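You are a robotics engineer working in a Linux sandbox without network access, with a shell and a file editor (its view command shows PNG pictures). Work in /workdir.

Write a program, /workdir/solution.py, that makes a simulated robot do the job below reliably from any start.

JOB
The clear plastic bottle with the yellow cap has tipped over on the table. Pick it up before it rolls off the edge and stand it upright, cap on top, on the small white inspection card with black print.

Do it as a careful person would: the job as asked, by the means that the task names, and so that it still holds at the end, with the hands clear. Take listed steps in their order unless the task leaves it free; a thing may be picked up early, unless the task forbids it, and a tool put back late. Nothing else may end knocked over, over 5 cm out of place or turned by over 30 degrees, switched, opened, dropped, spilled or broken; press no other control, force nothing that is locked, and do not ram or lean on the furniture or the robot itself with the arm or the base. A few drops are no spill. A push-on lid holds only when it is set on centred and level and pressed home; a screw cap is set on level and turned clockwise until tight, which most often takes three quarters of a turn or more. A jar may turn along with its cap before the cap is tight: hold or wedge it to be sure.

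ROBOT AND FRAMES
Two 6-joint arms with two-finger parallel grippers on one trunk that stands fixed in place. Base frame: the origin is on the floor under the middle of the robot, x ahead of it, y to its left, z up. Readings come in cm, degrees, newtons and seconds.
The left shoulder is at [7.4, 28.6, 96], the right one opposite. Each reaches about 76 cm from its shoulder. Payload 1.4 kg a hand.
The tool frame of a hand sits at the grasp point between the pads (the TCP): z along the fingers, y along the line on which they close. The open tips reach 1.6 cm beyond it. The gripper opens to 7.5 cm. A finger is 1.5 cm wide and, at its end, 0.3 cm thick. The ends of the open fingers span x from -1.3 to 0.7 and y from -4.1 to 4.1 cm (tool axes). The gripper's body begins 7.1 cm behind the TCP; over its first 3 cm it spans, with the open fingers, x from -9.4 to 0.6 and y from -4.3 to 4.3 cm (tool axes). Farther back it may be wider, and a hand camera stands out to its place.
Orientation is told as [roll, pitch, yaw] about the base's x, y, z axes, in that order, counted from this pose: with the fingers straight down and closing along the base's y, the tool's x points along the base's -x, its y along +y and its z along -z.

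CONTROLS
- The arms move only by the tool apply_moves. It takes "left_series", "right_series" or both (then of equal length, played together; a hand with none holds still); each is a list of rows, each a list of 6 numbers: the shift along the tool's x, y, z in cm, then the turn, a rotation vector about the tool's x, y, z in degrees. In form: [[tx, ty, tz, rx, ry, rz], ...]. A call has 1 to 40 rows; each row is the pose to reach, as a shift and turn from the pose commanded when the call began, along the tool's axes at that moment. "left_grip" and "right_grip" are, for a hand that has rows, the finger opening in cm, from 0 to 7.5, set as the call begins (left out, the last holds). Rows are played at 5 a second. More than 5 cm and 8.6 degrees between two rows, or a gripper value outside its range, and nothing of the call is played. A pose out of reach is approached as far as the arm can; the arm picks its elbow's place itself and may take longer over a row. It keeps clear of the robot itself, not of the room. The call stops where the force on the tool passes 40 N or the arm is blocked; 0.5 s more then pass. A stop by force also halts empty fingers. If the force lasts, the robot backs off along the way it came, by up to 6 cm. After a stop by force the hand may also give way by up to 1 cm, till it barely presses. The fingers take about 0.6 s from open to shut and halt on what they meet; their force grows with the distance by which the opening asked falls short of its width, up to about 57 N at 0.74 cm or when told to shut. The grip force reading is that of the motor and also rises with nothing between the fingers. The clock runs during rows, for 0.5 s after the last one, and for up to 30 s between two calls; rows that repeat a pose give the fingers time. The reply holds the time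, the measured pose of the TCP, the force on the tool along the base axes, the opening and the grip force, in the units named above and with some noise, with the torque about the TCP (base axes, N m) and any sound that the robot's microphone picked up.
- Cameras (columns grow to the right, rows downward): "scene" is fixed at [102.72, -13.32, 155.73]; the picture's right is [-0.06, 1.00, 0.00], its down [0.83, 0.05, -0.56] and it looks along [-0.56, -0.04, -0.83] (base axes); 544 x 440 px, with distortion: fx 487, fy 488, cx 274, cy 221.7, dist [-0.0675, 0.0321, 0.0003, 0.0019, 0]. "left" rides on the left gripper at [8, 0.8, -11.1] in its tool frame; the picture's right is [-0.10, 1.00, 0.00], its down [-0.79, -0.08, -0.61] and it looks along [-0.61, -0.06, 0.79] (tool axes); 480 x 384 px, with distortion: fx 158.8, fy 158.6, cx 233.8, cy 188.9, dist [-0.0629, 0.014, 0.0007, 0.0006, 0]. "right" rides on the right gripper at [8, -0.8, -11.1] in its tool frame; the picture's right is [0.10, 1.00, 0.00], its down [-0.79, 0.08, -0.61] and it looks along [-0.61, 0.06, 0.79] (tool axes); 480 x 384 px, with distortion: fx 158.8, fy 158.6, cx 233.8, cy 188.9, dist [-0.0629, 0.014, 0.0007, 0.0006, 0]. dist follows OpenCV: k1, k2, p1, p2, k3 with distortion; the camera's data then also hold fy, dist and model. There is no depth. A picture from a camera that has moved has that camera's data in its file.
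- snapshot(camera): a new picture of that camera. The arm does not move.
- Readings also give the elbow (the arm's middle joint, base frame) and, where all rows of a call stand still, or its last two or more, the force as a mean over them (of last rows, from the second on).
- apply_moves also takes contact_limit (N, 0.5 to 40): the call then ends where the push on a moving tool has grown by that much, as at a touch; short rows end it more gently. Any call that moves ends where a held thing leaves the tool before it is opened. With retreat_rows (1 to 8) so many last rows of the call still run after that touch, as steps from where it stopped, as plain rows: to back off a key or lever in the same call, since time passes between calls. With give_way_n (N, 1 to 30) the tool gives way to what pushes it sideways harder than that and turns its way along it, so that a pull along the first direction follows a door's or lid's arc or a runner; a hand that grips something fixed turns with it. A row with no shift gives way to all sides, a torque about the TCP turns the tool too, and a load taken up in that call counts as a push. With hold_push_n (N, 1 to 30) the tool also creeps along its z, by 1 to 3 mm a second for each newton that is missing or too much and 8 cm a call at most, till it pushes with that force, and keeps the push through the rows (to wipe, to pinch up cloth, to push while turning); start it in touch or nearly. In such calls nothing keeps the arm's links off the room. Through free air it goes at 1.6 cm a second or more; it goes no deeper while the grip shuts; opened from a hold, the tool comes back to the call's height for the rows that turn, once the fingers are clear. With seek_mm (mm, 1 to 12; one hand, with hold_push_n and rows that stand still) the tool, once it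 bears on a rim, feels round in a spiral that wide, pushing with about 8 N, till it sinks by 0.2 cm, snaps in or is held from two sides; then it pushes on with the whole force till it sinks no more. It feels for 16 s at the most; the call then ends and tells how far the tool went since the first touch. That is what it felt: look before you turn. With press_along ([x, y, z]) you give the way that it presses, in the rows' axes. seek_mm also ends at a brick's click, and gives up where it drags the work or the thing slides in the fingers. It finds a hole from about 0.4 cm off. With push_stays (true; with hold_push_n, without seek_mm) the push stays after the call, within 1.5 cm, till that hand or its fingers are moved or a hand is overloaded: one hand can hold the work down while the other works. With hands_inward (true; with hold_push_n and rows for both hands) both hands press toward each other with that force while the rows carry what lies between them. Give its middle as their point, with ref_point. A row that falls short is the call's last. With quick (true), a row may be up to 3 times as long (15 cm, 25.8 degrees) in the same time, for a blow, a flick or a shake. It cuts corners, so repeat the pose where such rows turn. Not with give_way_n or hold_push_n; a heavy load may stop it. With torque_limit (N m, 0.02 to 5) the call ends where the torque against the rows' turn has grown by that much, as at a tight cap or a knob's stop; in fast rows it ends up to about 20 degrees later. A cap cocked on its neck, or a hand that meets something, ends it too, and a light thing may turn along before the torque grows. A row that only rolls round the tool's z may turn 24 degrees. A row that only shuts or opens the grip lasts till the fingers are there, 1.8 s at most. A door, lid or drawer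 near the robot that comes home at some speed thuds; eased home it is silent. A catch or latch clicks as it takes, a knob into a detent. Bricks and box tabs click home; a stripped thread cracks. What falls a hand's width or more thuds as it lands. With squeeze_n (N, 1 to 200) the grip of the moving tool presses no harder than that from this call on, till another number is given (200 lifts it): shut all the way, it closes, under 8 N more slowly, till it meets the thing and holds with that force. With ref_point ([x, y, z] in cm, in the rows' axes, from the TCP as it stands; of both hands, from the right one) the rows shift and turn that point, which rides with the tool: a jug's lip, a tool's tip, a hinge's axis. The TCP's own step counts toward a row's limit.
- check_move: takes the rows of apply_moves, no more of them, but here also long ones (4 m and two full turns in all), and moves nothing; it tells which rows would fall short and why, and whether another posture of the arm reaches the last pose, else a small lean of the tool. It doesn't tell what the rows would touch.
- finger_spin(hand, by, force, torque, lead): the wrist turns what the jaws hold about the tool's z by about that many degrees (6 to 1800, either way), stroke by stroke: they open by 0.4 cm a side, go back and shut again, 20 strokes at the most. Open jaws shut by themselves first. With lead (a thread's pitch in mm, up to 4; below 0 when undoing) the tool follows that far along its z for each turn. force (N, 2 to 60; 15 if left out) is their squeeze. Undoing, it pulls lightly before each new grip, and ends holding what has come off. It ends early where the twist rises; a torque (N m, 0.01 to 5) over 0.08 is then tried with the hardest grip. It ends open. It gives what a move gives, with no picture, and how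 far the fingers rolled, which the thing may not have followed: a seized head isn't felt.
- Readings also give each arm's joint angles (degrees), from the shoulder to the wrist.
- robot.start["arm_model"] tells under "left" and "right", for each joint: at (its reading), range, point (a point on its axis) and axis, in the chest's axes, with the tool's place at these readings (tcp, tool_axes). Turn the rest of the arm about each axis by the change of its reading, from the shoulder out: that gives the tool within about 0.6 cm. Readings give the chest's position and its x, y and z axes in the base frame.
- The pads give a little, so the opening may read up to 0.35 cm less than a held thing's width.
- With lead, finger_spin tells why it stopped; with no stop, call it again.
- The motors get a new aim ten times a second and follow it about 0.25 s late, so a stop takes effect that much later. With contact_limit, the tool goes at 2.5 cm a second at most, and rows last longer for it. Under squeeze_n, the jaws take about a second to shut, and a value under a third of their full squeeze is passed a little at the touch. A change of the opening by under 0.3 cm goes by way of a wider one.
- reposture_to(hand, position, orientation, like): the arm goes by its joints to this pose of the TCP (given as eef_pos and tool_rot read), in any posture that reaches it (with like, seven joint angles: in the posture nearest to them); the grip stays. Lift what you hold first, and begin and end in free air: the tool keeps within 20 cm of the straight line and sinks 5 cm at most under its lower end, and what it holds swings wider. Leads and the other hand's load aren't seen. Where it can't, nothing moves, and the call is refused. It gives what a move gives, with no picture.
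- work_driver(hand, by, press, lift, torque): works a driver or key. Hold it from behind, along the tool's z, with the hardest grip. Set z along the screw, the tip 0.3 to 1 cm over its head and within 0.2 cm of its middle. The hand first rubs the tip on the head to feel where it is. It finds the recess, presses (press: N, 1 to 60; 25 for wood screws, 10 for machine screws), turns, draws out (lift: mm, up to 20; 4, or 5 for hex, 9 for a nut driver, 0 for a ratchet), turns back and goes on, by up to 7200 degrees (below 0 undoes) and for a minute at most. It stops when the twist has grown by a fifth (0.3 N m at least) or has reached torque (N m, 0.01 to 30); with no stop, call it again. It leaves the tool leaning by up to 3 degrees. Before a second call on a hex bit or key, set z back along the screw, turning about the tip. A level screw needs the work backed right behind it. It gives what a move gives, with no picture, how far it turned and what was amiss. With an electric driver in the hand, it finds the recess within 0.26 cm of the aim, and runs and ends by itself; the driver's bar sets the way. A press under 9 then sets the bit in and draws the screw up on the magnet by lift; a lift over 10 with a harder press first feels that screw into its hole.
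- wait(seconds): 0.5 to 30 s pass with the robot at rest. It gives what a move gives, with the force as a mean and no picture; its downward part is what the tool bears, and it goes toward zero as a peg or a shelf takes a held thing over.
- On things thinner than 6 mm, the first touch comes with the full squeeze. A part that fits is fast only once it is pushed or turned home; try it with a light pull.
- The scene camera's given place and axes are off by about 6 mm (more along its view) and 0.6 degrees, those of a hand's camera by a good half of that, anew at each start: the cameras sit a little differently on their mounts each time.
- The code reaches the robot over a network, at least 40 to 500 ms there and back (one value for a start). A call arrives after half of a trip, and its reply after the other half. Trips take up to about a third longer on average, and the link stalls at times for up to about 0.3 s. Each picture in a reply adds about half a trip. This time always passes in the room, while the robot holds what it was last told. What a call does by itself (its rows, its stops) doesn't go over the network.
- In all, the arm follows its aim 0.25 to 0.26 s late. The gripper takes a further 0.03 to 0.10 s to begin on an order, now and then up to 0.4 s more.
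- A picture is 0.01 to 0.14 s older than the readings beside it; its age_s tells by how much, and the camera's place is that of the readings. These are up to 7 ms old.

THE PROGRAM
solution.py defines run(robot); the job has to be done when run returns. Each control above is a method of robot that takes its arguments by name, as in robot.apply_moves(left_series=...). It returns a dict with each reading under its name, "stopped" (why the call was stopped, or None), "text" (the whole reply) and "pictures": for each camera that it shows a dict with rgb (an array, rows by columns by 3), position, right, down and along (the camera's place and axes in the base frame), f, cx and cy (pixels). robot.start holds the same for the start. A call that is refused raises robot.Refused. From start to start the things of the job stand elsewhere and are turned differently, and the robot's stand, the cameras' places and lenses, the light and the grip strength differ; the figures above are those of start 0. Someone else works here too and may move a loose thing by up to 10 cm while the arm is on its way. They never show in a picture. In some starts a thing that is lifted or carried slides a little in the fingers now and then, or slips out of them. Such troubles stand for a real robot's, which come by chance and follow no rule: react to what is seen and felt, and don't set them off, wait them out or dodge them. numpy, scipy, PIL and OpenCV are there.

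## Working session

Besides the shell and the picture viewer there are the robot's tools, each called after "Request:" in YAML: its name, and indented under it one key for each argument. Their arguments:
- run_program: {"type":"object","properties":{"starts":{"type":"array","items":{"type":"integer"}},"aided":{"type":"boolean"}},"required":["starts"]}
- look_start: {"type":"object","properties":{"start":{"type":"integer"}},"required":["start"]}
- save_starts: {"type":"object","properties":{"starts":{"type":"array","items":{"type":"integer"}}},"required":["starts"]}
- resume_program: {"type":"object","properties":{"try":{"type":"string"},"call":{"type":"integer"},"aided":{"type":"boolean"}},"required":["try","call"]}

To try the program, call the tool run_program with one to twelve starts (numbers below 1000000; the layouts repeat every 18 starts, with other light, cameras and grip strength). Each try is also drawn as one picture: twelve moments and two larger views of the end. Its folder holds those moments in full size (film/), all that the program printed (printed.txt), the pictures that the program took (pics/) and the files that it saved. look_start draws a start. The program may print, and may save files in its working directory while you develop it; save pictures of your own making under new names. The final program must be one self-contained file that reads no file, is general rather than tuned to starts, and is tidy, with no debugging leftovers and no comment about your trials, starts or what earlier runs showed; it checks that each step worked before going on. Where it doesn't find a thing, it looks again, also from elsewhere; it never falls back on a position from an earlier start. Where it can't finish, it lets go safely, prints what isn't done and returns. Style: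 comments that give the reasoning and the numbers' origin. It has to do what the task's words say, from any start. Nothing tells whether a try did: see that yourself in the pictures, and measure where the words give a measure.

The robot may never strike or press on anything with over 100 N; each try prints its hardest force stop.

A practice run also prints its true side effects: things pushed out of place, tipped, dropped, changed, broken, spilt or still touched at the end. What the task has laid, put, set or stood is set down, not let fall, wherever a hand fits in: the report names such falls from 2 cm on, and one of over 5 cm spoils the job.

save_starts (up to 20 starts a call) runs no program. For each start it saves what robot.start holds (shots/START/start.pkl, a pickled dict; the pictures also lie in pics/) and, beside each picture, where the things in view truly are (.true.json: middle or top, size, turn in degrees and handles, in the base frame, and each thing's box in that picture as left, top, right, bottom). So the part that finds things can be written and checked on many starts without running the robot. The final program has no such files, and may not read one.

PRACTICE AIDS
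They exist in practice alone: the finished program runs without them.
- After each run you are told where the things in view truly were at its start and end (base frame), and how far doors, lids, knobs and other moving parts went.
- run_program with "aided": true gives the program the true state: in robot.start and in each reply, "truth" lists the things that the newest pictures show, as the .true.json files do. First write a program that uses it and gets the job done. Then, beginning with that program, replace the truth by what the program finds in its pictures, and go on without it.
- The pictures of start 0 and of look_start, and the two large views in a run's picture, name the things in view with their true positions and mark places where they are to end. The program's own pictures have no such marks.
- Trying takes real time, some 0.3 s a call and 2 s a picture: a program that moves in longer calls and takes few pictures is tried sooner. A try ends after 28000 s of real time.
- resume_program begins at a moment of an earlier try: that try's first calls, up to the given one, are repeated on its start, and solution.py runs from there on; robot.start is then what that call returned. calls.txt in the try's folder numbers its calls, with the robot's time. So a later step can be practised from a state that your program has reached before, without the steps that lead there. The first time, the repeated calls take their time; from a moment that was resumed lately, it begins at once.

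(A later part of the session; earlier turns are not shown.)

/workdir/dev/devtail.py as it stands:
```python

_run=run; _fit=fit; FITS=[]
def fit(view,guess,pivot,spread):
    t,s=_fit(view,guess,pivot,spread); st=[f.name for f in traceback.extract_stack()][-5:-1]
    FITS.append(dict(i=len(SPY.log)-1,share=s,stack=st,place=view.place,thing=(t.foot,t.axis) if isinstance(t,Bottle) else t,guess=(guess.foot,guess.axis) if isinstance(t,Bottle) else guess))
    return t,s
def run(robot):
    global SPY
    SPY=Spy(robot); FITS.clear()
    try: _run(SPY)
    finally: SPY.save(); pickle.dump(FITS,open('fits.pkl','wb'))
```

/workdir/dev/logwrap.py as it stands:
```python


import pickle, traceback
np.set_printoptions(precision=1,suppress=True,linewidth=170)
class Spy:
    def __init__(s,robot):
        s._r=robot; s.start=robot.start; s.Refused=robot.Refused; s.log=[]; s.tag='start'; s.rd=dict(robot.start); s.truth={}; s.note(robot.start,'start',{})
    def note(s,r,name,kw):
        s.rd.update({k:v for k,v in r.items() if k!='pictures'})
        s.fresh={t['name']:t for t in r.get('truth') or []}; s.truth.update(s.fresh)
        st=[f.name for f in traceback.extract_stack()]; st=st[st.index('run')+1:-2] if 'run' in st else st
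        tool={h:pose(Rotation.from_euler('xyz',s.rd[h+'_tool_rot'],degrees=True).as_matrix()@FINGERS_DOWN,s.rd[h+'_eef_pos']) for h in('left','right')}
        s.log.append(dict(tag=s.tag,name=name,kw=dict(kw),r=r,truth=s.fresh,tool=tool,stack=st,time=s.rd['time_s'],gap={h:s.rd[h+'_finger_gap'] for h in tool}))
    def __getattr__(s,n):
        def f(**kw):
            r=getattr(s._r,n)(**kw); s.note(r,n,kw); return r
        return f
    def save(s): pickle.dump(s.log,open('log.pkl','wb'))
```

View /workdir/runs/025_start224/film.png

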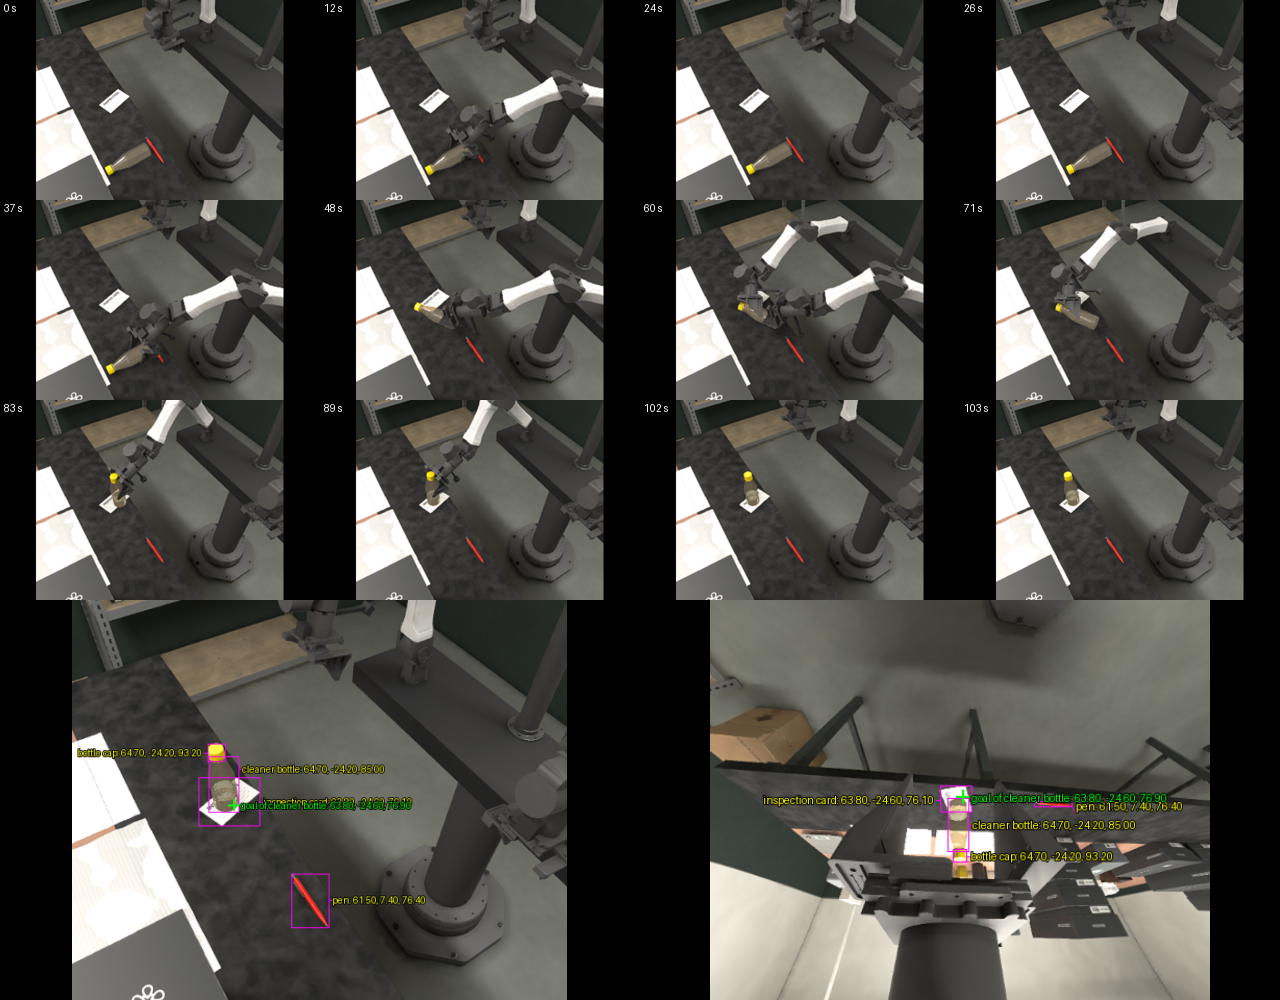

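View /workdir/runs/026_start17322/film.png

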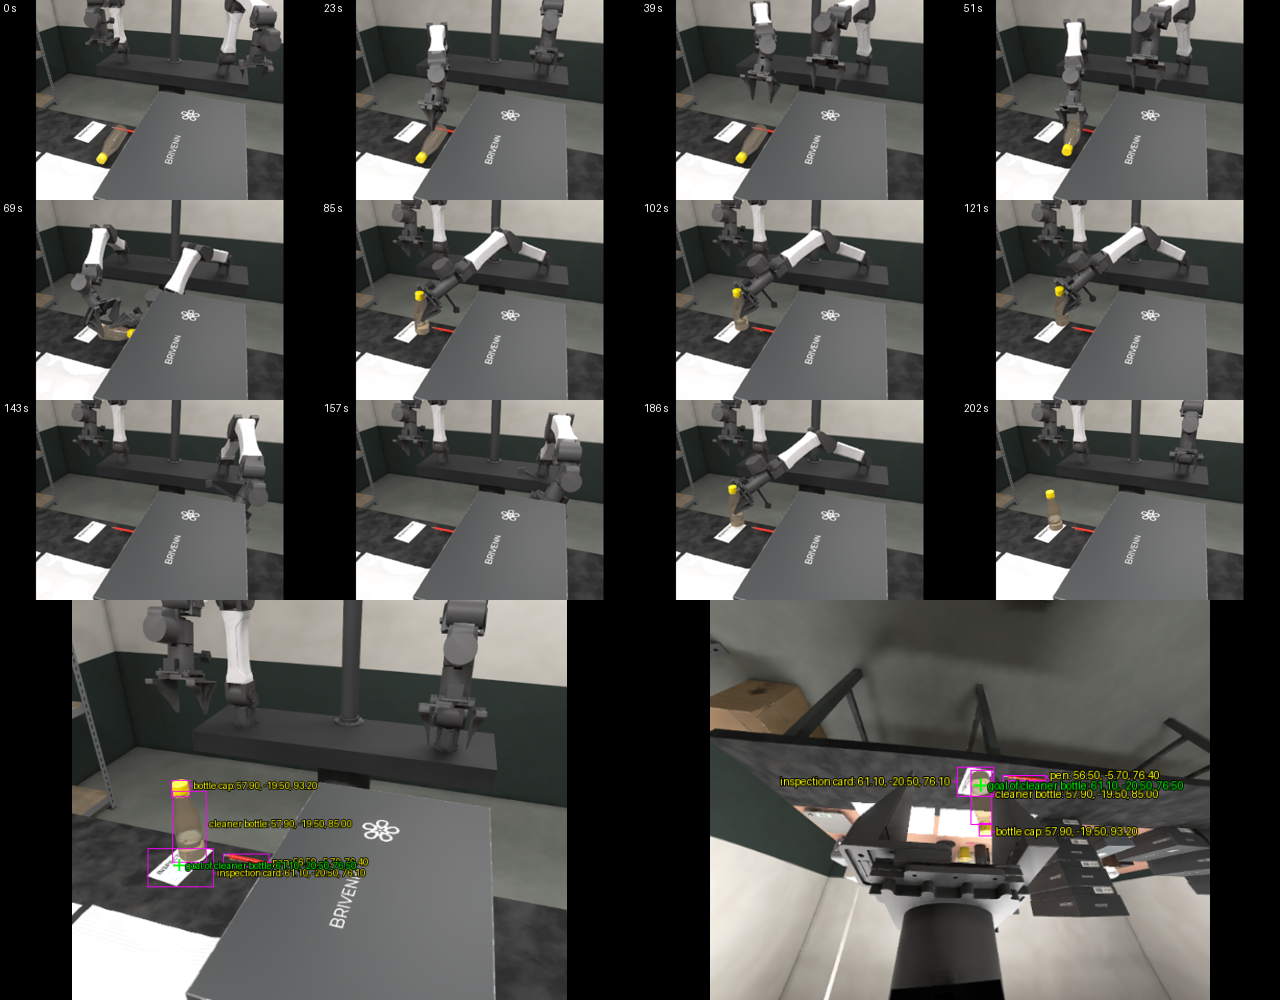

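```bash
cd /workdir/runs/026_start17322 && cp /workdir/solution.py /workdir/dev/final_v1.py && ls . pics | tr '\n' ' '; cut -c1-170 calls.txt | head -140
```

```text
.: calls.txt film film.png pics printed.txt solution.py  pics: 000_left.json 000_left.png 000_right.json 000_right.png 000_scene.json 000_scene.png 002_left.json 002_left.png 005_right.json 005_right.png 007_right.json 007_right.png 020_scene.json 020_scene.png 022_left.json 022_left.png 025_right.json 025_right.png 027_right.json 027_right.png 041_left.json 041_left.png 045_left.json 045_left.png 060_left.json 060_left.png 068_left.json 068_left.png 069_left.json 069_left.png 070_left.json 070_left.png 075_left.json 075_left.png 079_left.json 079_left.png 083_left.json 083_left.png 091_left.json 091_left.png 092_left.json 092_left.png 093_left.json 093_left.png 111_left.json 111_left.png 115_scene.json 115_scene.png 117_left.json 117_left.png 120_left.json 120_left.png 122_left.json 122_left.png 137_left.json 137_left.png 143_left.json 143_left.png 149_left.json 149_left.png 152_left.json 152_left.png 155_scene.json 155_scene.png 1 4.7 s apply_moves
2 4.8 s snapshot
3 10.2 s apply_moves
4 10.3 s snapshot
5 12.3 s apply_moves
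6 12.3 s snapshot
7 14.5 s apply_moves
8 16.1 s apply_moves
9 17.8 s apply_moves
10 18.8 s apply_moves
11 20.4 s apply_moves
12 23.0 s apply_moves
13 24.1 s apply_moves
14 25.7 s apply_moves
15 29.4 s apply_moves
16 29.5 s snapshot
17 33.3 s apply_moves
18 33.4 s snapshot
19 39.2 s apply_moves
20 39.3 s snapshot
21 41.3 s apply_moves
22 41.4 s snapshot
23 43.6 s apply_moves
24 45.2 s apply_moves
25 46.7 s apply_moves
26 48.9 s apply_moves
27 50.7 s apply_moves
28 52.4 s apply_moves
29 54.0 s apply_moves
30 55.6 s apply_moves
31 57.2 s apply_moves
32 60.2 s apply_moves
33 60.2 s snapshot
34 62.0 s apply_moves
35 63.0 s apply_moves
36 63.1 s snapshot
37 65.1 s apply_moves
38 66.1 s apply_moves
39 67.6 s apply_moves
40 68.6 s apply_moves
41 70.2 s apply_moves
42 73.8 s apply_moves
43 75.7 s apply_moves
44 77.4 s apply_moves
45 79.3 s apply_moves
46 81.1 s apply_moves
47 82.9 s apply_moves
48 82.9 s snapshot
49 85.1 s apply_moves
50 86.9 s apply_moves
51 88.3 s apply_moves
52 89.3 s apply_moves
53 90.2 s apply_moves
54 90.3 s snapshot
55 91.0 s snapshot
56 92.0 s snapshot
57 94.2 s apply_moves
58 96.0 s apply_moves
59 97.8 s apply_moves
60 97.9 s snapshot
61 100.0 s apply_moves
62 101.6 s apply_moves
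63 101.7 s snapshot
64 103.8 s apply_moves
65 105.4 s apply_moves
66 106.9 s apply_moves
67 107.0 s snapshot
68 109.2 s apply_moves
69 110.8 s apply_moves
70 112.5 s apply_moves
71 113.7 s apply_moves
72 114.6 s apply_moves
73 114.7 s snapshot
74 115.4 s snapshot
75 116.4 s snapshot
76 118.9 s apply_moves
77 120.7 s apply_moves
78 122.5 s apply_moves
79 124.2 s apply_moves
80 126.0 s apply_moves
81 127.8 s apply_moves
82 129.6 s apply_moves
83 131.4 s apply_moves
84 133.1 s apply_moves
85 134.9 s apply_moves
86 136.5 s apply_moves
87 137.9 s apply_moves
88 139.1 s apply_moves
89 140.1 s apply_moves
90 140.1 s snapshot
91 143.3 s apply_moves
92 147.3 s apply_moves
93 147.4 s snapshot
94 150.8 s apply_moves
95 150.8 s snapshot
96 157.3 s apply_moves
97 157.3 s snapshot
98 159.4 s apply_moves
99 159.4 s snapshot
100 161.6 s apply_moves
101 163.2 s apply_moves
102 164.7 s apply_moves
103 166.6 s apply_moves
104 168.3 s apply_moves
105 170.1 s apply_moves
106 171.9 s apply_moves
107 173.7 s apply_moves
108 175.5 s apply_moves
109 177.2 s apply_moves
110 179.0 s apply_moves
111 180.6 s apply_moves
112 180.7 s snapshot
113 182.8 s apply_moves
114 184.2 s apply_moves
115 185.6 s apply_moves
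116 186.6 s apply_moves
117 186.7 s snapshot
118 188.7 s apply_moves
119 190.0 s apply_moves
120 191.0 s apply_moves
121 191.8 s apply_moves
122 192.8 s apply_moves
123 192.8 s snapshot
124 196.3 s apply_moves
125 196.3 s snapshot
126 198.3 s apply_moves
127 202.1 s apply_moves
128 202.2 s snapshot
```

```bash
cd /workdir && wc -l solution.py dev/p*.py && cmp solution.py dev/final_v1.py && echo same && cat dev/build.sh && cat dev/p4_job.py
```

```text
  1271 solution.py
   258 dev/p1_geom.py
   167 dev/p2_arm.py
   316 dev/p3_vision.py
   530 dev/p4_job.py
    55 dev/probe_base.py
  2597 total
same
cd /workdir/dev; cat p1_geom.py p3_vision.py p2_arm.py $(ls p4_job.py 2>/dev/null) > sol.py
if [ "$1" = final ]; then cp sol.py ../solution.py; else cat sol.py logwrap.py devtail.py $2 > ../solution.py; fi


# ---------------------------------------------------------------------------
# Choosing grips and poses
# ---------------------------------------------------------------------------
# Each planner tries a grid of poses, strikes out those that are out of reach or too near
# the table, and takes the cheapest. One unit of cost is about a centimetre of margin lost.

# Heights above the bottle's foot. The first hand grips as near the balance as its reach
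# allows; the second 1 cm clear of the first one's fingers, and still on the straight part.
FOOT_GRIPS, BODY_GRIP = (2.5, 3.0, 4.0, 5.0), 7.8
HIGHEST_GRIP = 13.5     # if it slides further, the hand's camera no longer sees the card under it
# With the bottle upright the fingers then point 25 degrees down: the hand's
# camera stays 3 cm above the table and the arm loses little of its reach.
STAND_SLANT = 115.0
SLIP_ROOM = 3.5     # about as far as a bottle rolls that slips out of a slow hand
LOOK_BACK = 10.0    # from this far behind its grip a hand's camera sees the whole bottle


def combinations(*choices):
    """Every combination of the choices, as one flat array for each."""
    return [grid.ravel() for grid in np.meshgrid(*(np.asarray(c, float) for c in choices), indexing="ij")]


def round_axis(axis, side, degrees):
    """The direction `side`, turned about `axis`."""
    return dot(turn(np.asarray(degrees)[..., None] * axis), np.asarray(side)[..., None, :])


def levelling(card):
    """The move that takes a camera's errors in height and tilt out of the card's pose."""
    axes = swing(card[:3, 2], UP)
    return pose(axes, [*card[:2, 3], CARD_Z] - axes @ card[:3, 3])


def tool_for(load, bottle, side):
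    """The tool's pose that brings its load to `bottle`, with the hand toward `side`."""
    return bottle.grip(0.0, 90.0, side) @ np.linalg.inv(load.grip(0.0, 90.0, -UP))


def plan_stand(arm, card, load=None):
    """(cost, tool pose or None) to stand the bottle on the card, as near its middle as the reach allows."""
    if load is None:
        bottle = Bottle(np.zeros(3), UP)
        load = bottle.moved(np.linalg.inv(bottle.grip(BODY_GRIP, STAND_SLANT, heading(0.0))))
    x, y, spin = combinations(range(-3, 4), [-0.8, 0, 0.8], range(-20, 21, 10))
    bottles = Bottle(np.c_[x, y, 0 * x], UP).moved(card)
    tools = tool_for(load, bottles, round_axis(UP, arm.linkage.swivel - card[:3, 3], spin))
    slack, room = arm.linkage.slack(tools), arm.headroom(levelling(card) @ tools) + max(arm.sunk, 0)
    cost = np.hypot(x / 2, 2 * y) + abs(spin) / 10 + np.maximum(6 - slack, 0) / 2
    cost[(slack < 0) | (room < 1.0)] = np.inf
    return cost.min(), tools[cost.argmin()] if np.isfinite(cost.min()) else None


def pick_pose(arm, bottle, height, slant, lean):
    """A lying bottle is gripped from above, a standing one from the shoulder's side; `lean` turns about its axis."""
    side = arm.linkage.swivel - bottle.foot if is_upright(bottle) else UP
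    tools = bottle.grip(height, slant, round_axis(bottle.axis, side, lean))
    # A leaning hand grips less deeply, to keep its lower finger off the table.
    return shifted(tools, (0.03 * np.maximum(np.abs(lean) - 8, 0))[..., None] * across(UP, bottle.axis))


def look_pose(grip):
    """Behind and above a grip, so that the camera sees over the bottle's foot to the cap."""
    return shifted(backed(grip, LOOK_BACK), 6.0 * UP)


def best_pick(arm, bottle, edge, heights, slants, liked_slant):
    """(cost, (height, slant, lean)) of the best grip among the choices; the cost is infinite if none will do."""
    height, slant, lean = combinations(heights, slants, range(-32, 33, 4))
    tools = pick_pose(arm, bottle, height, slant, lean)
    slack = np.minimum(arm.linkage.slack(tools), arm.linkage.slack(look_pose(tools)))
    centres, radii = arm.linkage.balls(pick_pose(arm, on_table(bottle), height, slant, lean), OPEN)
    room = np.hypot(np.maximum(edge - centres[..., 0], 0), np.maximum(centres[..., 2] - TABLE_Z, 0)) - radii
    # The fingers are guided by eye and may come close; parts far from them stray more.
    fingers, others = room[:, radii < 1].min(axis=1), room[:, radii >= 1].min(axis=1)
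    cost = (abs(slant - liked_slant) / 15 + (lean / 12) ** 2 + (height - BALANCE) ** 2 / 5
            + np.maximum(15 - slack, 0) / 8 + np.maximum(2.5 - others, 0))
    cost[(slack < 0) | (fingers < 0.1) | (others < 1.0)] = np.inf
    best = cost.argmin()
    return cost[best], (height[best], slant[best], lean[best])


def plan_pick(arms, bottle, card, edge):
    """(cost, arm, grip, choices): to stand the bottle up, else to hand it over, else only to shift it."""
    stands = [2 * plan_stand(arm, card)[0] for arm in arms]
    plans = []
    for arm, itself, other in zip(arms, stands, stands[::-1]):
        kinds = [(40, [2.0, 3.5, 5.5, BODY_GRIP], np.r_[-155:-20:10, 25:160:10], 60)]
        kinds.append((itself, [BODY_GRIP], [STAND_SLANT - 5, STAND_SLANT], STAND_SLANT))
        if not is_upright(bottle):
            kinds.append((10 + other, FOOT_GRIPS, range(24, 82, 3), 51))
        for extra, *choices in kinds:
            cost, grip = best_pick(arm, on_table(bottle), edge, *choices)
            plans.append((cost + extra, arm, grip, choices))
    return min(plans, key=lambda plan: plan[0])


def room_between(first, second):
    return (cdist(first[0], second[0]) - first[1][:, None] - second[1]).min()


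class Strip:
    """The table's free front strip: the x of its edge, and the places on it where other things lie."""

    def __init__(self, edge, clutter):
        self.edge, self.clutter = edge, clutter

    def hazard(self, bottles):
        """By how many cm each bottle, seen from above, is too near the edge or another thing for a harmless slip."""
        spine = np.stack([bottles.at(height)[..., :2] for height in np.linspace(2, LENGTH - 2, 6)])
        apart = cdist(spine.reshape(-1, 2), self.clutter[:, :2]).min(axis=1, initial=99).reshape(spine.shape[:-1])
        return np.maximum(RADIUS + SLIP_ROOM - np.minimum(apart, spine[..., 0] - self.edge).min(axis=0), 0)

    def overshoot(self, bottles):
        """By how many cm each bottle reaches beyond the strip's back."""
        return np.maximum(bottles.foot[..., 0], bottles.at(LENGTH)[..., 0]) - self.edge - STRIP


def over_card(bottles, card):
    """By how many cm each bottle, seen from above, is too near the card to miss it if it fell."""
    spine = np.stack([bottles.at(height) for height in np.linspace(2, LENGTH - 2, 6)], axis=-2)
    outside = np.maximum(abs(carry(np.linalg.inv(card), spine)[..., :2]) - CARD_SIZE / 2, 0)
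    return np.maximum(RADIUS + 1.5 - np.linalg.norm(outside, axis=-1).min(axis=-1), 0)


def plan_handover(giver, taker, strip, card, discord=0.0):
    """(the giver's pose, the side from which the taker grips), or None.

    The bottle points slantwise to the taker's side, low over a bare part of the
    table and well inside its edge, so that a slip is a short and harmless fall.
    The giver holds it from above; the taker comes from the robot's side, a
    quarter turn round the bottle, where the two hands are farthest apart.
    `discord` leads from a place by the giver's readings to the same place by the taker's.
    """
    inside, y, yaw, rise, lean, apart = combinations(
        range(1, 14), range(-8, 13, 2), [45, 55, 65, 72], [10, 15, 20], [-10, 0, 10], [70, 85])
    way = giver.outward
    axis = unit(heading(-way * yaw) + np.tan(np.radians(rise))[:, None] * UP)
    bottles = Bottle(np.c_[strip.edge + inside, way * y, np.full(len(y), TABLE_Z + 8)], axis)
    sides = round_axis(axis, UP, way * (lean + apart))
    gives = tool_for(giver.load, bottles, round_axis(axis, UP, way * lean))
    takes = shifted(bottles.grip(BODY_GRIP, STAND_SLANT, sides), discord)
    # The giver has seen the table from close by, and needs a centimetre less over it.
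    lift = HEADROOM - np.minimum(giver.headroom(gives, giver.load) + 1.0, taker.headroom(takes))
    gives, takes = shifted(gives, lift[:, None] * UP), shifted(takes, lift[:, None] * UP)
    slack = np.min([giver.linkage.slack(gives), giver.linkage.slack(backed(gives, LOOK_BACK)),
                    taker.linkage.slack(takes), taker.linkage.slack(backed(takes, LOOK_BACK))], axis=0)
    travel = cdist(gives[:, :3, 3], [giver.tool[:3, 3], card[:3, 3]]).sum(axis=1)
    cost = (1.2 * (bottles.at(BALANCE)[:, 2] + lift) - 0.3 * inside + 1.5 * strip.hazard(bottles)
            + 0.8 * over_card(bottles, card) + yaw / 20 - apart / 12 + np.maximum(27 - slack, 0) / 3 + travel / 15)
    cost[(slack < 12) | (strip.overshoot(bottles) > -2)] = np.inf
    for i in np.argsort(cost)[:np.isfinite(cost).sum()]:
        if room_between(giver.linkage.balls(gives[i], OPEN), taker.linkage.balls(takes[i], OPEN)) > 1.0:
            return gives[i], sides[i]
    return None


def plan_carry(arm, goal, strip):
    """A slow way for the held bottle, bowed away from the edge where that keeps it from over other things."""
    path = arm.way(arm.tool, goal, arm.load, 1.2)
    bow, peak = combinations(np.arange(0, 6.1, 0.5), [0.1, 0.25, 0.4, 0.55, 0.7])
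    shapes = np.array([np.interp(np.linspace(0, 1, len(path)), [0, at, 1], [0, 1, 0]) for at in peak])
    paths = shifted(path, (bow[:, None] * np.sin(shapes * np.pi / 2))[..., None] * heading(0.0))
    bottles = arm.load.moved(paths)
    cost = np.mean(strip.hazard(bottles) ** 2, axis=1) + 0.02 * bow
    # The first is the straight way; no other may be worse in reach, or come nearer to what stands behind the strip.
    for excess in (-arm.linkage.slack(paths), strip.overshoot(bottles)):
        cost[excess.max(axis=1) > max(excess[0].max(), 0)] = np.inf
    return paths[cost.argmin()]


def plan_put_down(arm, arms, card, strip):
    """The pose that lays the bottle on a bare part of the strip, where and how it is best picked up again."""
    x, y, yaw, lean = combinations([9, 12, 15], range(-24, 25, 6), range(-180, 180, 15), [0, -12, 12, -24, 24])
    middles = np.c_[strip.edge + x, y, np.full(len(x), TABLE_Z + RADIUS + arm.sunk)]
    bottles = Bottle(middles - LENGTH / 2 * heading(yaw), heading(yaw))
    tools = tool_for(arm.load, bottles, round_axis(bottles.axis, UP, lean))
    # Lying along the edge it could roll off, lying across it cannot.
    cost = (abs(lean) / 12 + 2 * abs(bottles.axis[:, 1]) + abs(yaw) / 45
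            + 2 * strip.hazard(bottles) + over_card(bottles, card))
    cost[(arm.linkage.slack(tools) < 5) | (arm.headroom(tools) < 0.1 + min(arm.sunk, 0))] = np.inf
    cost[strip.overshoot(bottles) > 0] = np.inf
    good = np.argsort(cost)[:min(np.isfinite(cost).sum(), 150)]
    if not len(good):       # then right where it is, lying or standing, whichever is nearer
        return shifted(tool_for(arm.load, on_table(arm.held(), may_lean=False), -arm.tool[:3, 2]), arm.sunk * UP)
    return tools[min(good, key=lambda i: cost[i] + plan_pick(arms, bottles[i], card, 0.0)[0])]


def plan_card_look(arm, goal, card, strip):
    """A pose near the standing pose from which the hand's camera sees most of the card past the held bottle."""
    back, aside, spin = combinations([0, 2, 4, 6, 8], [-11, -9, -7, -5, 5, 7, 9, 11], [0, 12, 24])
    ahead = unit(across(goal[:3, 2], UP))
    tools = pose(turn(-(np.sign(aside) * spin)[:, None] * UP) @ goal[:3, :3],
                 goal[:3, 3] + aside[:, None] * np.cross(UP, ahead) - back[:, None] * ahead)
    tools = shifted(tools, (HEADROOM + 0.5 - arm.headroom(tools, arm.load))[:, None] * UP)
    seen = np.array([in_sight(arm.camera.behind(arm.load), there) for there in np.linalg.inv(tools) @ card])
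    # The arm's errors change with its posture, so it stays as near the standing pose as a good view allows;
    # and on the side that it comes from, so that a bottle that has slid unnoticed is not dragged over the card.
    # From far back, the card's far side would merge with the papers behind it.
    cost = (2 * strip.hazard(arm.load.moved(tools)) + np.maximum(5 - arm.linkage.slack(tools), 0)
            + 15 * (1 - seen) ** 2 + np.hypot(1.4 * back, aside) / 4 + spin / 12
            + np.linalg.norm(tools[:, :3, 3] - arm.tool[:3, 3], axis=1) / 5)
    return tools[cost.argmin()]


# ---------------------------------------------------------------------------
# The job
# ---------------------------------------------------------------------------
SCENE_SPREAD, HAND_SPREAD = (0.7, 1.5), (1.5, 4.0)    # cm and degrees by which a camera misplaces the table
MAX_SETBACKS = 10
MAX_STEPS = 30


class Job:
    def __init__(self, robot):
        self.robot = robot
        readings = dict(robot.start)
        self.arms = [Arm(robot, side, readings) for side in ("left", "right")]
        self.card = self.edge = self.strip = None
        self.setbacks = self.setbacks_in_a_row = 0
        self.first_views = {name: self.view_of(name, picture) for name, picture in robot.start["pictures"].items()}

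    def other(self, arm):
        return self.arms[1 - self.arms.index(arm)]

    def holder(self):
        return next((arm for arm in self.arms if arm.load is not None), None)

    # ----- looking -----
    def view_of(self, camera, picture):
        view = View(picture, *(np.concatenate(part) for part in zip(*(arm.balls() for arm in self.arms))))
        for arm in self.arms:
            if arm.side == camera:
                if arm.gap > OPEN - 0.2:
                    arm.mount_votes += mount_votes(view, arm.tool, arm.outward)
                if np.ndim(arm.mount_votes):
                    view.place = view.place + MOUNT_SHIFTS[arm.mount_votes.argmax()] @ view.axes
        return view

    def look(self, camera):
        return self.view_of(camera, self.robot.snapshot(camera=camera)["pictures"][camera])

    def overviews(self):
        """Views of the table: the fixed camera's, then for as long as needed the hands' from several places."""
        if self.setbacks_in_a_row % 4 != 3:     # after so many setbacks, it may be the fixed camera that misleads
            yield self.first_views.pop("scene", None) or self.look("scene"), SCENE_SPREAD
        for place in ([54, 18, 100], [52, 36, 104], [50, 4, 106]):
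            for arm in self.arms:
                self.send_free(arm, pose(turn([0, -35, 0]) @ FINGERS_DOWN, np.multiply(place, [1, arm.outward, 1])))
                yield self.look(arm.side), HAND_SPREAD

    def survey(self):
        """Find the bottle, the card and the table's edge; also tells whether the bottle stands on the card."""
        found = None
        for view, spread in self.overviews():
            bottle = find_bottle(view, spread)
            card = self.locate_card(view.behind(bottle) if bottle else view, spread)
            if bottle and card is not None and stands_on(bottle, card):
                return bottle, True
            if bottle:
                found = bottle, view
            if found and self.card is not None:
                # An upright bottle may be on the card already, and an unclear edge may show from a hand.
                if (card is not None or not is_upright(found[0])) and (self.edge or spread == HAND_SPREAD):
                    break
        if found is None or self.card is None:
            raise Setback("the %s is not to be seen" % ("card" if found else "bottle"))
        bottle, view = found
        # With no edge in sight, the table is only known to reach as far as the things on it do.
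        edge = self.edge or min(self.card[0, 3] - 7, bottle.foot[0] - 4)
        self.strip = Strip(edge, find_clutter(view, edge, bottle, self.card))
        return bottle, False

    def locate_card(self, view, spread):
        card = find_card(view, spread, self.card)
        if card is not None:
            self.card = levelling(card) @ card
            self.edge = self.edge or find_edge(view, card[0, 3] - 3)
        return card

    def find_card_again(self, arm):
        """Look for the card past the held bottle; failing that, put the bottle down to get a clear view."""
        for camera, spread in ((arm.side, HAND_SPREAD), ("scene", SCENE_SPREAD)):
            if self.locate_card(self.look(camera).behind(arm.held()), spread) is not None:
                return
        self.put_down(arm)

    def still_stands(self, bottle):
        """A last look with the hands clear; only a sight of the bottle elsewhere counts against the close look."""
        view = self.look("scene")
        seen, share = fit_bottle(view, on_table(bottle), heading(0.0), (2.0, SCENE_SPREAD[1]), (2.0, SCENE_SPREAD[1]))
        if share < 0.6:
            return find_bottle(view, SCENE_SPREAD) is None
        card = self.locate_card(view.behind(seen), SCENE_SPREAD)
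        return card is None or stands_on(seen, card)

    @staticmethod
    def see_load(arm, view, firm_spread):
        """The bottle that `arm` holds, or None. It can slide and swivel between the pads, but not toward them."""
        held, best, needed = arm.held(), None, 0.6
        for slid, *loose_spread in ((0, 0.8, 5), (0, 1.5, 12), (0, 2.5, 22), (1.5, 0.8, 8), (3, 0.8, 8)):
            height = arm.grip_height() + slid
            if height > SHOULDER - 0.5:
                firm_spread = max(firm_spread[0], 0.6), 9.0     # from its shoulder on it can rock, too
            bottle, share = fit_bottle(view, Bottle(held.at(-slid), held.axis), arm.tool[:3, 1],
                                       firm_spread, loose_spread, height)
            if share > needed:
                best, needed = bottle, share + 0.04     # a larger slide has to fit clearly better
        return best

    def check_load(self, arm, view):
        """Note how the bottle lies in the hand by the hand's own picture; tells whether it is seen there."""
        bottle = self.see_load(arm, view, (0.3, 1.5))
        if bottle is not None:
            arm.load = bottle.moved(np.linalg.inv(arm.tool))
        return bottle is not None

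    # ----- getting out of the way -----
    def make_way(self, arm, path):
        """Park the other hand if this one would come within 6 cm of it, twice what their readings may disagree by."""
        other = self.other(arm)
        if other.load is None and min(room_between(arm.linkage.balls(tool, OPEN), other.balls()) for tool in path) < 6:
            self.park(other)

    def send_free(self, arm, goal):
        self.make_way(arm, arm.way(arm.tool, goal))
        arm.travel(goal)

    def send_loaded(self, arm, goal):
        path = plan_carry(arm, goal, self.strip)
        self.make_way(arm, np.concatenate([path, backed(goal, LOOK_BACK)[None]]))   # it will draw back from there
        arm.follow(path)

    @staticmethod
    def park(arm):
        """Draw an empty hand back to its own side, off the table."""
        goal = pose(turn([0, -15, 0]) @ FINGERS_DOWN, [34, 30 * arm.outward, 100])
        if arm.off(goal) > 1.0:
            arm.travel(goal, within=3.0)

    def clear_away(self):
        """Open the empty hands, draw them back along their fingers and park them."""
        for arm in self.arms:
            if arm.load is None:
                if arm.gap < OPEN - 0.2:
                    arm.open()
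                if arm.tool[0, 3] > 50:
                    arm.follow(line(arm.tool, backed(arm.tool, 7.0), 1.5))
                self.park(arm)

    # ----- the steps -----
    def pick(self, bottle):
        """Grip the bottle where it rests, with two looks through the hand's camera on the way, and lift it."""
        edge, surveyed = self.edge or 0.0, bottle
        cost, arm, grip, choices = plan_pick(self.arms, bottle, self.card, edge)
        if not np.isfinite(cost):
            raise Setback("the bottle lies where no hand can grip it")
        self.send_free(arm, look_pose(pick_pose(arm, on_table(bottle), *grip)))
        firm = heading(0.0) if is_upright(bottle) else UP
        view = self.look(arm.side)
        bottle, share = fit_bottle(view, on_table(bottle), firm, (1.2, 3.5), (1.7, 5.0), grip[0])
        if share < 0.65:
            raise Setback("the bottle is no longer where it was seen")
        # The bottle ties this arm's readings to the table, and its camera shows what the bottle hid before.
        arm.sunk, by = (bottle.at(grip[0]) - on_table(bottle).at(grip[0]))[2], bottle.foot - surveyed.foot
        near = find_clutter(view, self.strip.edge + by[0], bottle, shifted(self.card, by), TABLE_Z + arm.sunk)
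        self.strip = Strip(self.strip.edge + by[0], np.r_[self.strip.clutter + by, near])
        cost, better = best_pick(arm, bottle, edge, *choices)
        if np.isfinite(cost):
            grip = better
        arm.move(shifted(backed(pick_pose(arm, bottle, *grip), 5.5), 1.5 * across(UP, bottle.axis)), 1.5, 0.8)
        bottle, share = fit_bottle(self.look(arm.side), bottle, firm, (0.5, 1.5), (0.7, 2.5), grip[0])
        if share < 0.6:
            raise Setback("the bottle is no longer before the fingers")
        arm.move(pick_pose(arm, bottle, *grip))
        if not arm.shut(bottle):
            raise Setback("the fingers missed the bottle")
        arm.follow(line(arm.tool, shifted(arm.tool, HEADROOM * UP), 1.0))

    def hand_over(self, giver, plan):
        """Pass the bottle to the other hand, which finds it with its own camera."""
        taker = self.other(giver)
        for _ in range(3):
            offer, side = plan
            self.send_loaded(giver, offer)
            taker.travel(shifted(backed(giver.held().grip(BODY_GRIP, STAND_SLANT, side), LOOK_BACK), UP))
            bottle = self.see_load(giver, self.look(taker.side), (1.0, 4.0))
            if bottle is None:
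                raise Setback("the %s hand does not see the bottle it is offered" % taker.side)
            take = bottle.grip(BODY_GRIP, STAND_SLANT, side)
            if taker.headroom(take) > 1.0 and taker.linkage.slack(take) > 0:
                break
            giver.take_as_held(bottle)      # it is lower or farther than was thought: offer it anew
            discord = bottle.at(BODY_GRIP) - giver.held().at(BODY_GRIP)
            plan = plan_handover(giver, taker, self.strip, self.card, discord) or plan
        else:
            raise Setback("the bottle cannot be brought within the %s hand's reach" % taker.side)
        taker.move(backed(take, 5.5), 1.5)
        bottle, share = fit_bottle(self.look(taker.side), bottle, giver.tool[:3, 1], (0.5, 2.0), (0.7, 4.0), BODY_GRIP)
        if share < 0.5:
            raise Setback("the offered bottle is no longer before the fingers")
        # A little short, because 0.5 cm too deep the gripper's body would meet the cap.
        taker.move(backed(bottle.grip(BODY_GRIP, STAND_SLANT, side), 0.3))
        if not taker.shut(bottle):
            raise Setback("the %s hand missed the offered bottle" % taker.side)
        taker.sunk = giver.sunk + (taker.held().at(giver.grip_height()) - giver.held().at(giver.grip_height()))[2]
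        giver.open()
        self.clear_away()

    @staticmethod
    def touch_down(arm, goal):
        """Lower the bottle until the hand stays behind its command, which shows that the table bears it."""
        for deeper in np.arange(0.3, 5.0, 0.6):
            arm.follow(line(arm.tool, shifted(goal, -deeper * UP), 0.35, 1.0))
            if arm.tool[2, 3] - (goal[2, 3] - deeper) > 0.55:
                # Pressing has bent the wrist and tilted the bottle: ease off at the height that was found.
                arm.follow(line(arm.tool, shifted(goal, (arm.tool - goal)[2, 3] * UP), 0.35, 1.0), resting=True)
                return
        raise Setback("the table was not felt under the bottle")

    def aim_at_card(self, arm, spread, just_seen=False):
        """See bottle and card in one picture, so that the arm's errors cancel; the pose that joins them, or None."""
        view = self.look(arm.side)
        if not self.check_load(arm, view):
            raise Setback("the bottle is not to be seen in the %s hand" % arm.side)
        view = view.behind(arm.held())
        card, share = fit(view, self.card, pose(np.eye(3), arm.tool[:3, 3]), np.array(spread))
        if share > CARD_SHARE:
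            self.card = card
        elif not just_seen or in_sight(view, self.card) > 0.25:     # a bottle that is held high hides nearly all of it
            return None
        return plan_stand(arm, self.card, arm.load)[1]

    def stand(self, arm):
        """Stand the held bottle on the card, let go and draw back; tells whether it is seen to stand there."""
        goal = plan_stand(arm, self.card, arm.load)[1]
        self.send_loaded(arm, plan_card_look(arm, goal, self.card, self.strip))
        goal = self.aim_at_card(arm, (1.5, 1.5, 0.8, 3.0, 3.0, 3.0))
        if goal is not None:
            arm.move(shifted(goal, 1.8 * UP), 0.8)
            goal = self.aim_at_card(arm, (0.4, 0.4, 0.4, 1.0, 1.0, 1.0), just_seen=True)
        if goal is None:
            self.find_card_again(arm)
            raise Setback("the card is not where it was seen, or not within reach with this grip")
        self.touch_down(arm, goal)
        bottle = self.let_go(arm)
        view = self.look(arm.side)
        bottle, bottle_share = fit_bottle(view, bottle, arm.tool[:3, 1], (1.0, 3.0), (1.0, 3.0))
        card, card_share = fit(view.behind(bottle), self.card, self.card, np.array([1.0, 1.0, 0.5, 1.5, 1.5, 4.0]))
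        self.clear_away()
        return bottle_share > 0.6 and card_share > CARD_SHARE and stands_on(bottle, card) and self.still_stands(bottle)

    def let_go(self, arm):
        """Open, and draw back with the bottle midway between the fingers, as it may settle to one side."""
        bottle, height = arm.held(), arm.grip_height()
        arm.open()
        seen, share = fit_bottle(self.look(arm.side), bottle, arm.tool[:3, 1], (0.5, 3.0), (0.6, 3.0), height)
        start = arm.tool
        if share > 0.6:
            bottle = seen
            start = shifted(start, np.clip(dot(seen.at(height) - start[:3, 3], start[:3, 1]), -0.8, 0.8) * start[:3, 1])
        clear = backed(start, 5.0)
        arm.follow(np.concatenate([line(arm.tool, start, 0.3), line(start, clear, 0.8),
                                   line(clear, backed(start, LOOK_BACK + 2))]))
        return bottle

    def put_down(self, arm):
        """Put the bottle back on the table, to grip it afresh."""
        goal = plan_put_down(arm, self.arms, self.card, self.strip)
        self.send_loaded(arm, shifted(goal, HEADROOM * UP))
        self.touch_down(arm, goal)
        self.let_go(arm)
        self.park(arm)

    def step(self):
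        """Do what comes next in the present state; tells whether the job is done."""
        arm = self.holder()
        if arm is None:
            bottle, done = self.survey()
            if not done:
                self.pick(bottle)
            return done
        if self.setbacks_in_a_row and arm.grip_height() > BALANCE:      # from the foot, a slide does not show
            self.check_load(arm, self.look(arm.side))
        if arm.grip_height() > HIGHEST_GRIP or self.setbacks_in_a_row >= 3:    # this grip is no good
            self.put_down(arm)
        elif plan_stand(arm, self.card, arm.load)[1] is not None:
            return self.stand(arm)
        else:
            taker = self.other(arm)
            plan = plan_stand(taker, self.card)[1] is not None and plan_handover(arm, taker, self.strip, self.card)
            if plan:
                self.hand_over(arm, plan)
            else:
                self.put_down(arm)
        return False

    def attempt(self, action, times=1):
        """Run an action until it ends without a setback; gives its result, or None if it never did."""
        for _ in range(times):
            try:
                return action()
            except (Setback, self.robot.Refused) as trouble:
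                print("Setback: %s." % trouble)
                self.setbacks += 1
        return None

    def work(self):
        for _ in range(MAX_STEPS):
            done = self.attempt(self.step)
            self.setbacks_in_a_row = self.setbacks_in_a_row + 1 if done is None else 0
            if done is None:
                self.attempt(self.clear_away, 3)
            if done or self.setbacks >= MAX_SETBACKS:
                break
        return done

    def finish(self):
        """Leave nothing in the hands and the hands clear of everything."""
        if self.holder() is not None:
            self.put_down(self.holder())
        self.clear_away()


def run(robot):
    job = Job(robot)
    done = job.work()
    job.attempt(job.finish, 3)
    print("The bottle stands on the card." if done else "Not done: the bottle does not stand on the card.")
```

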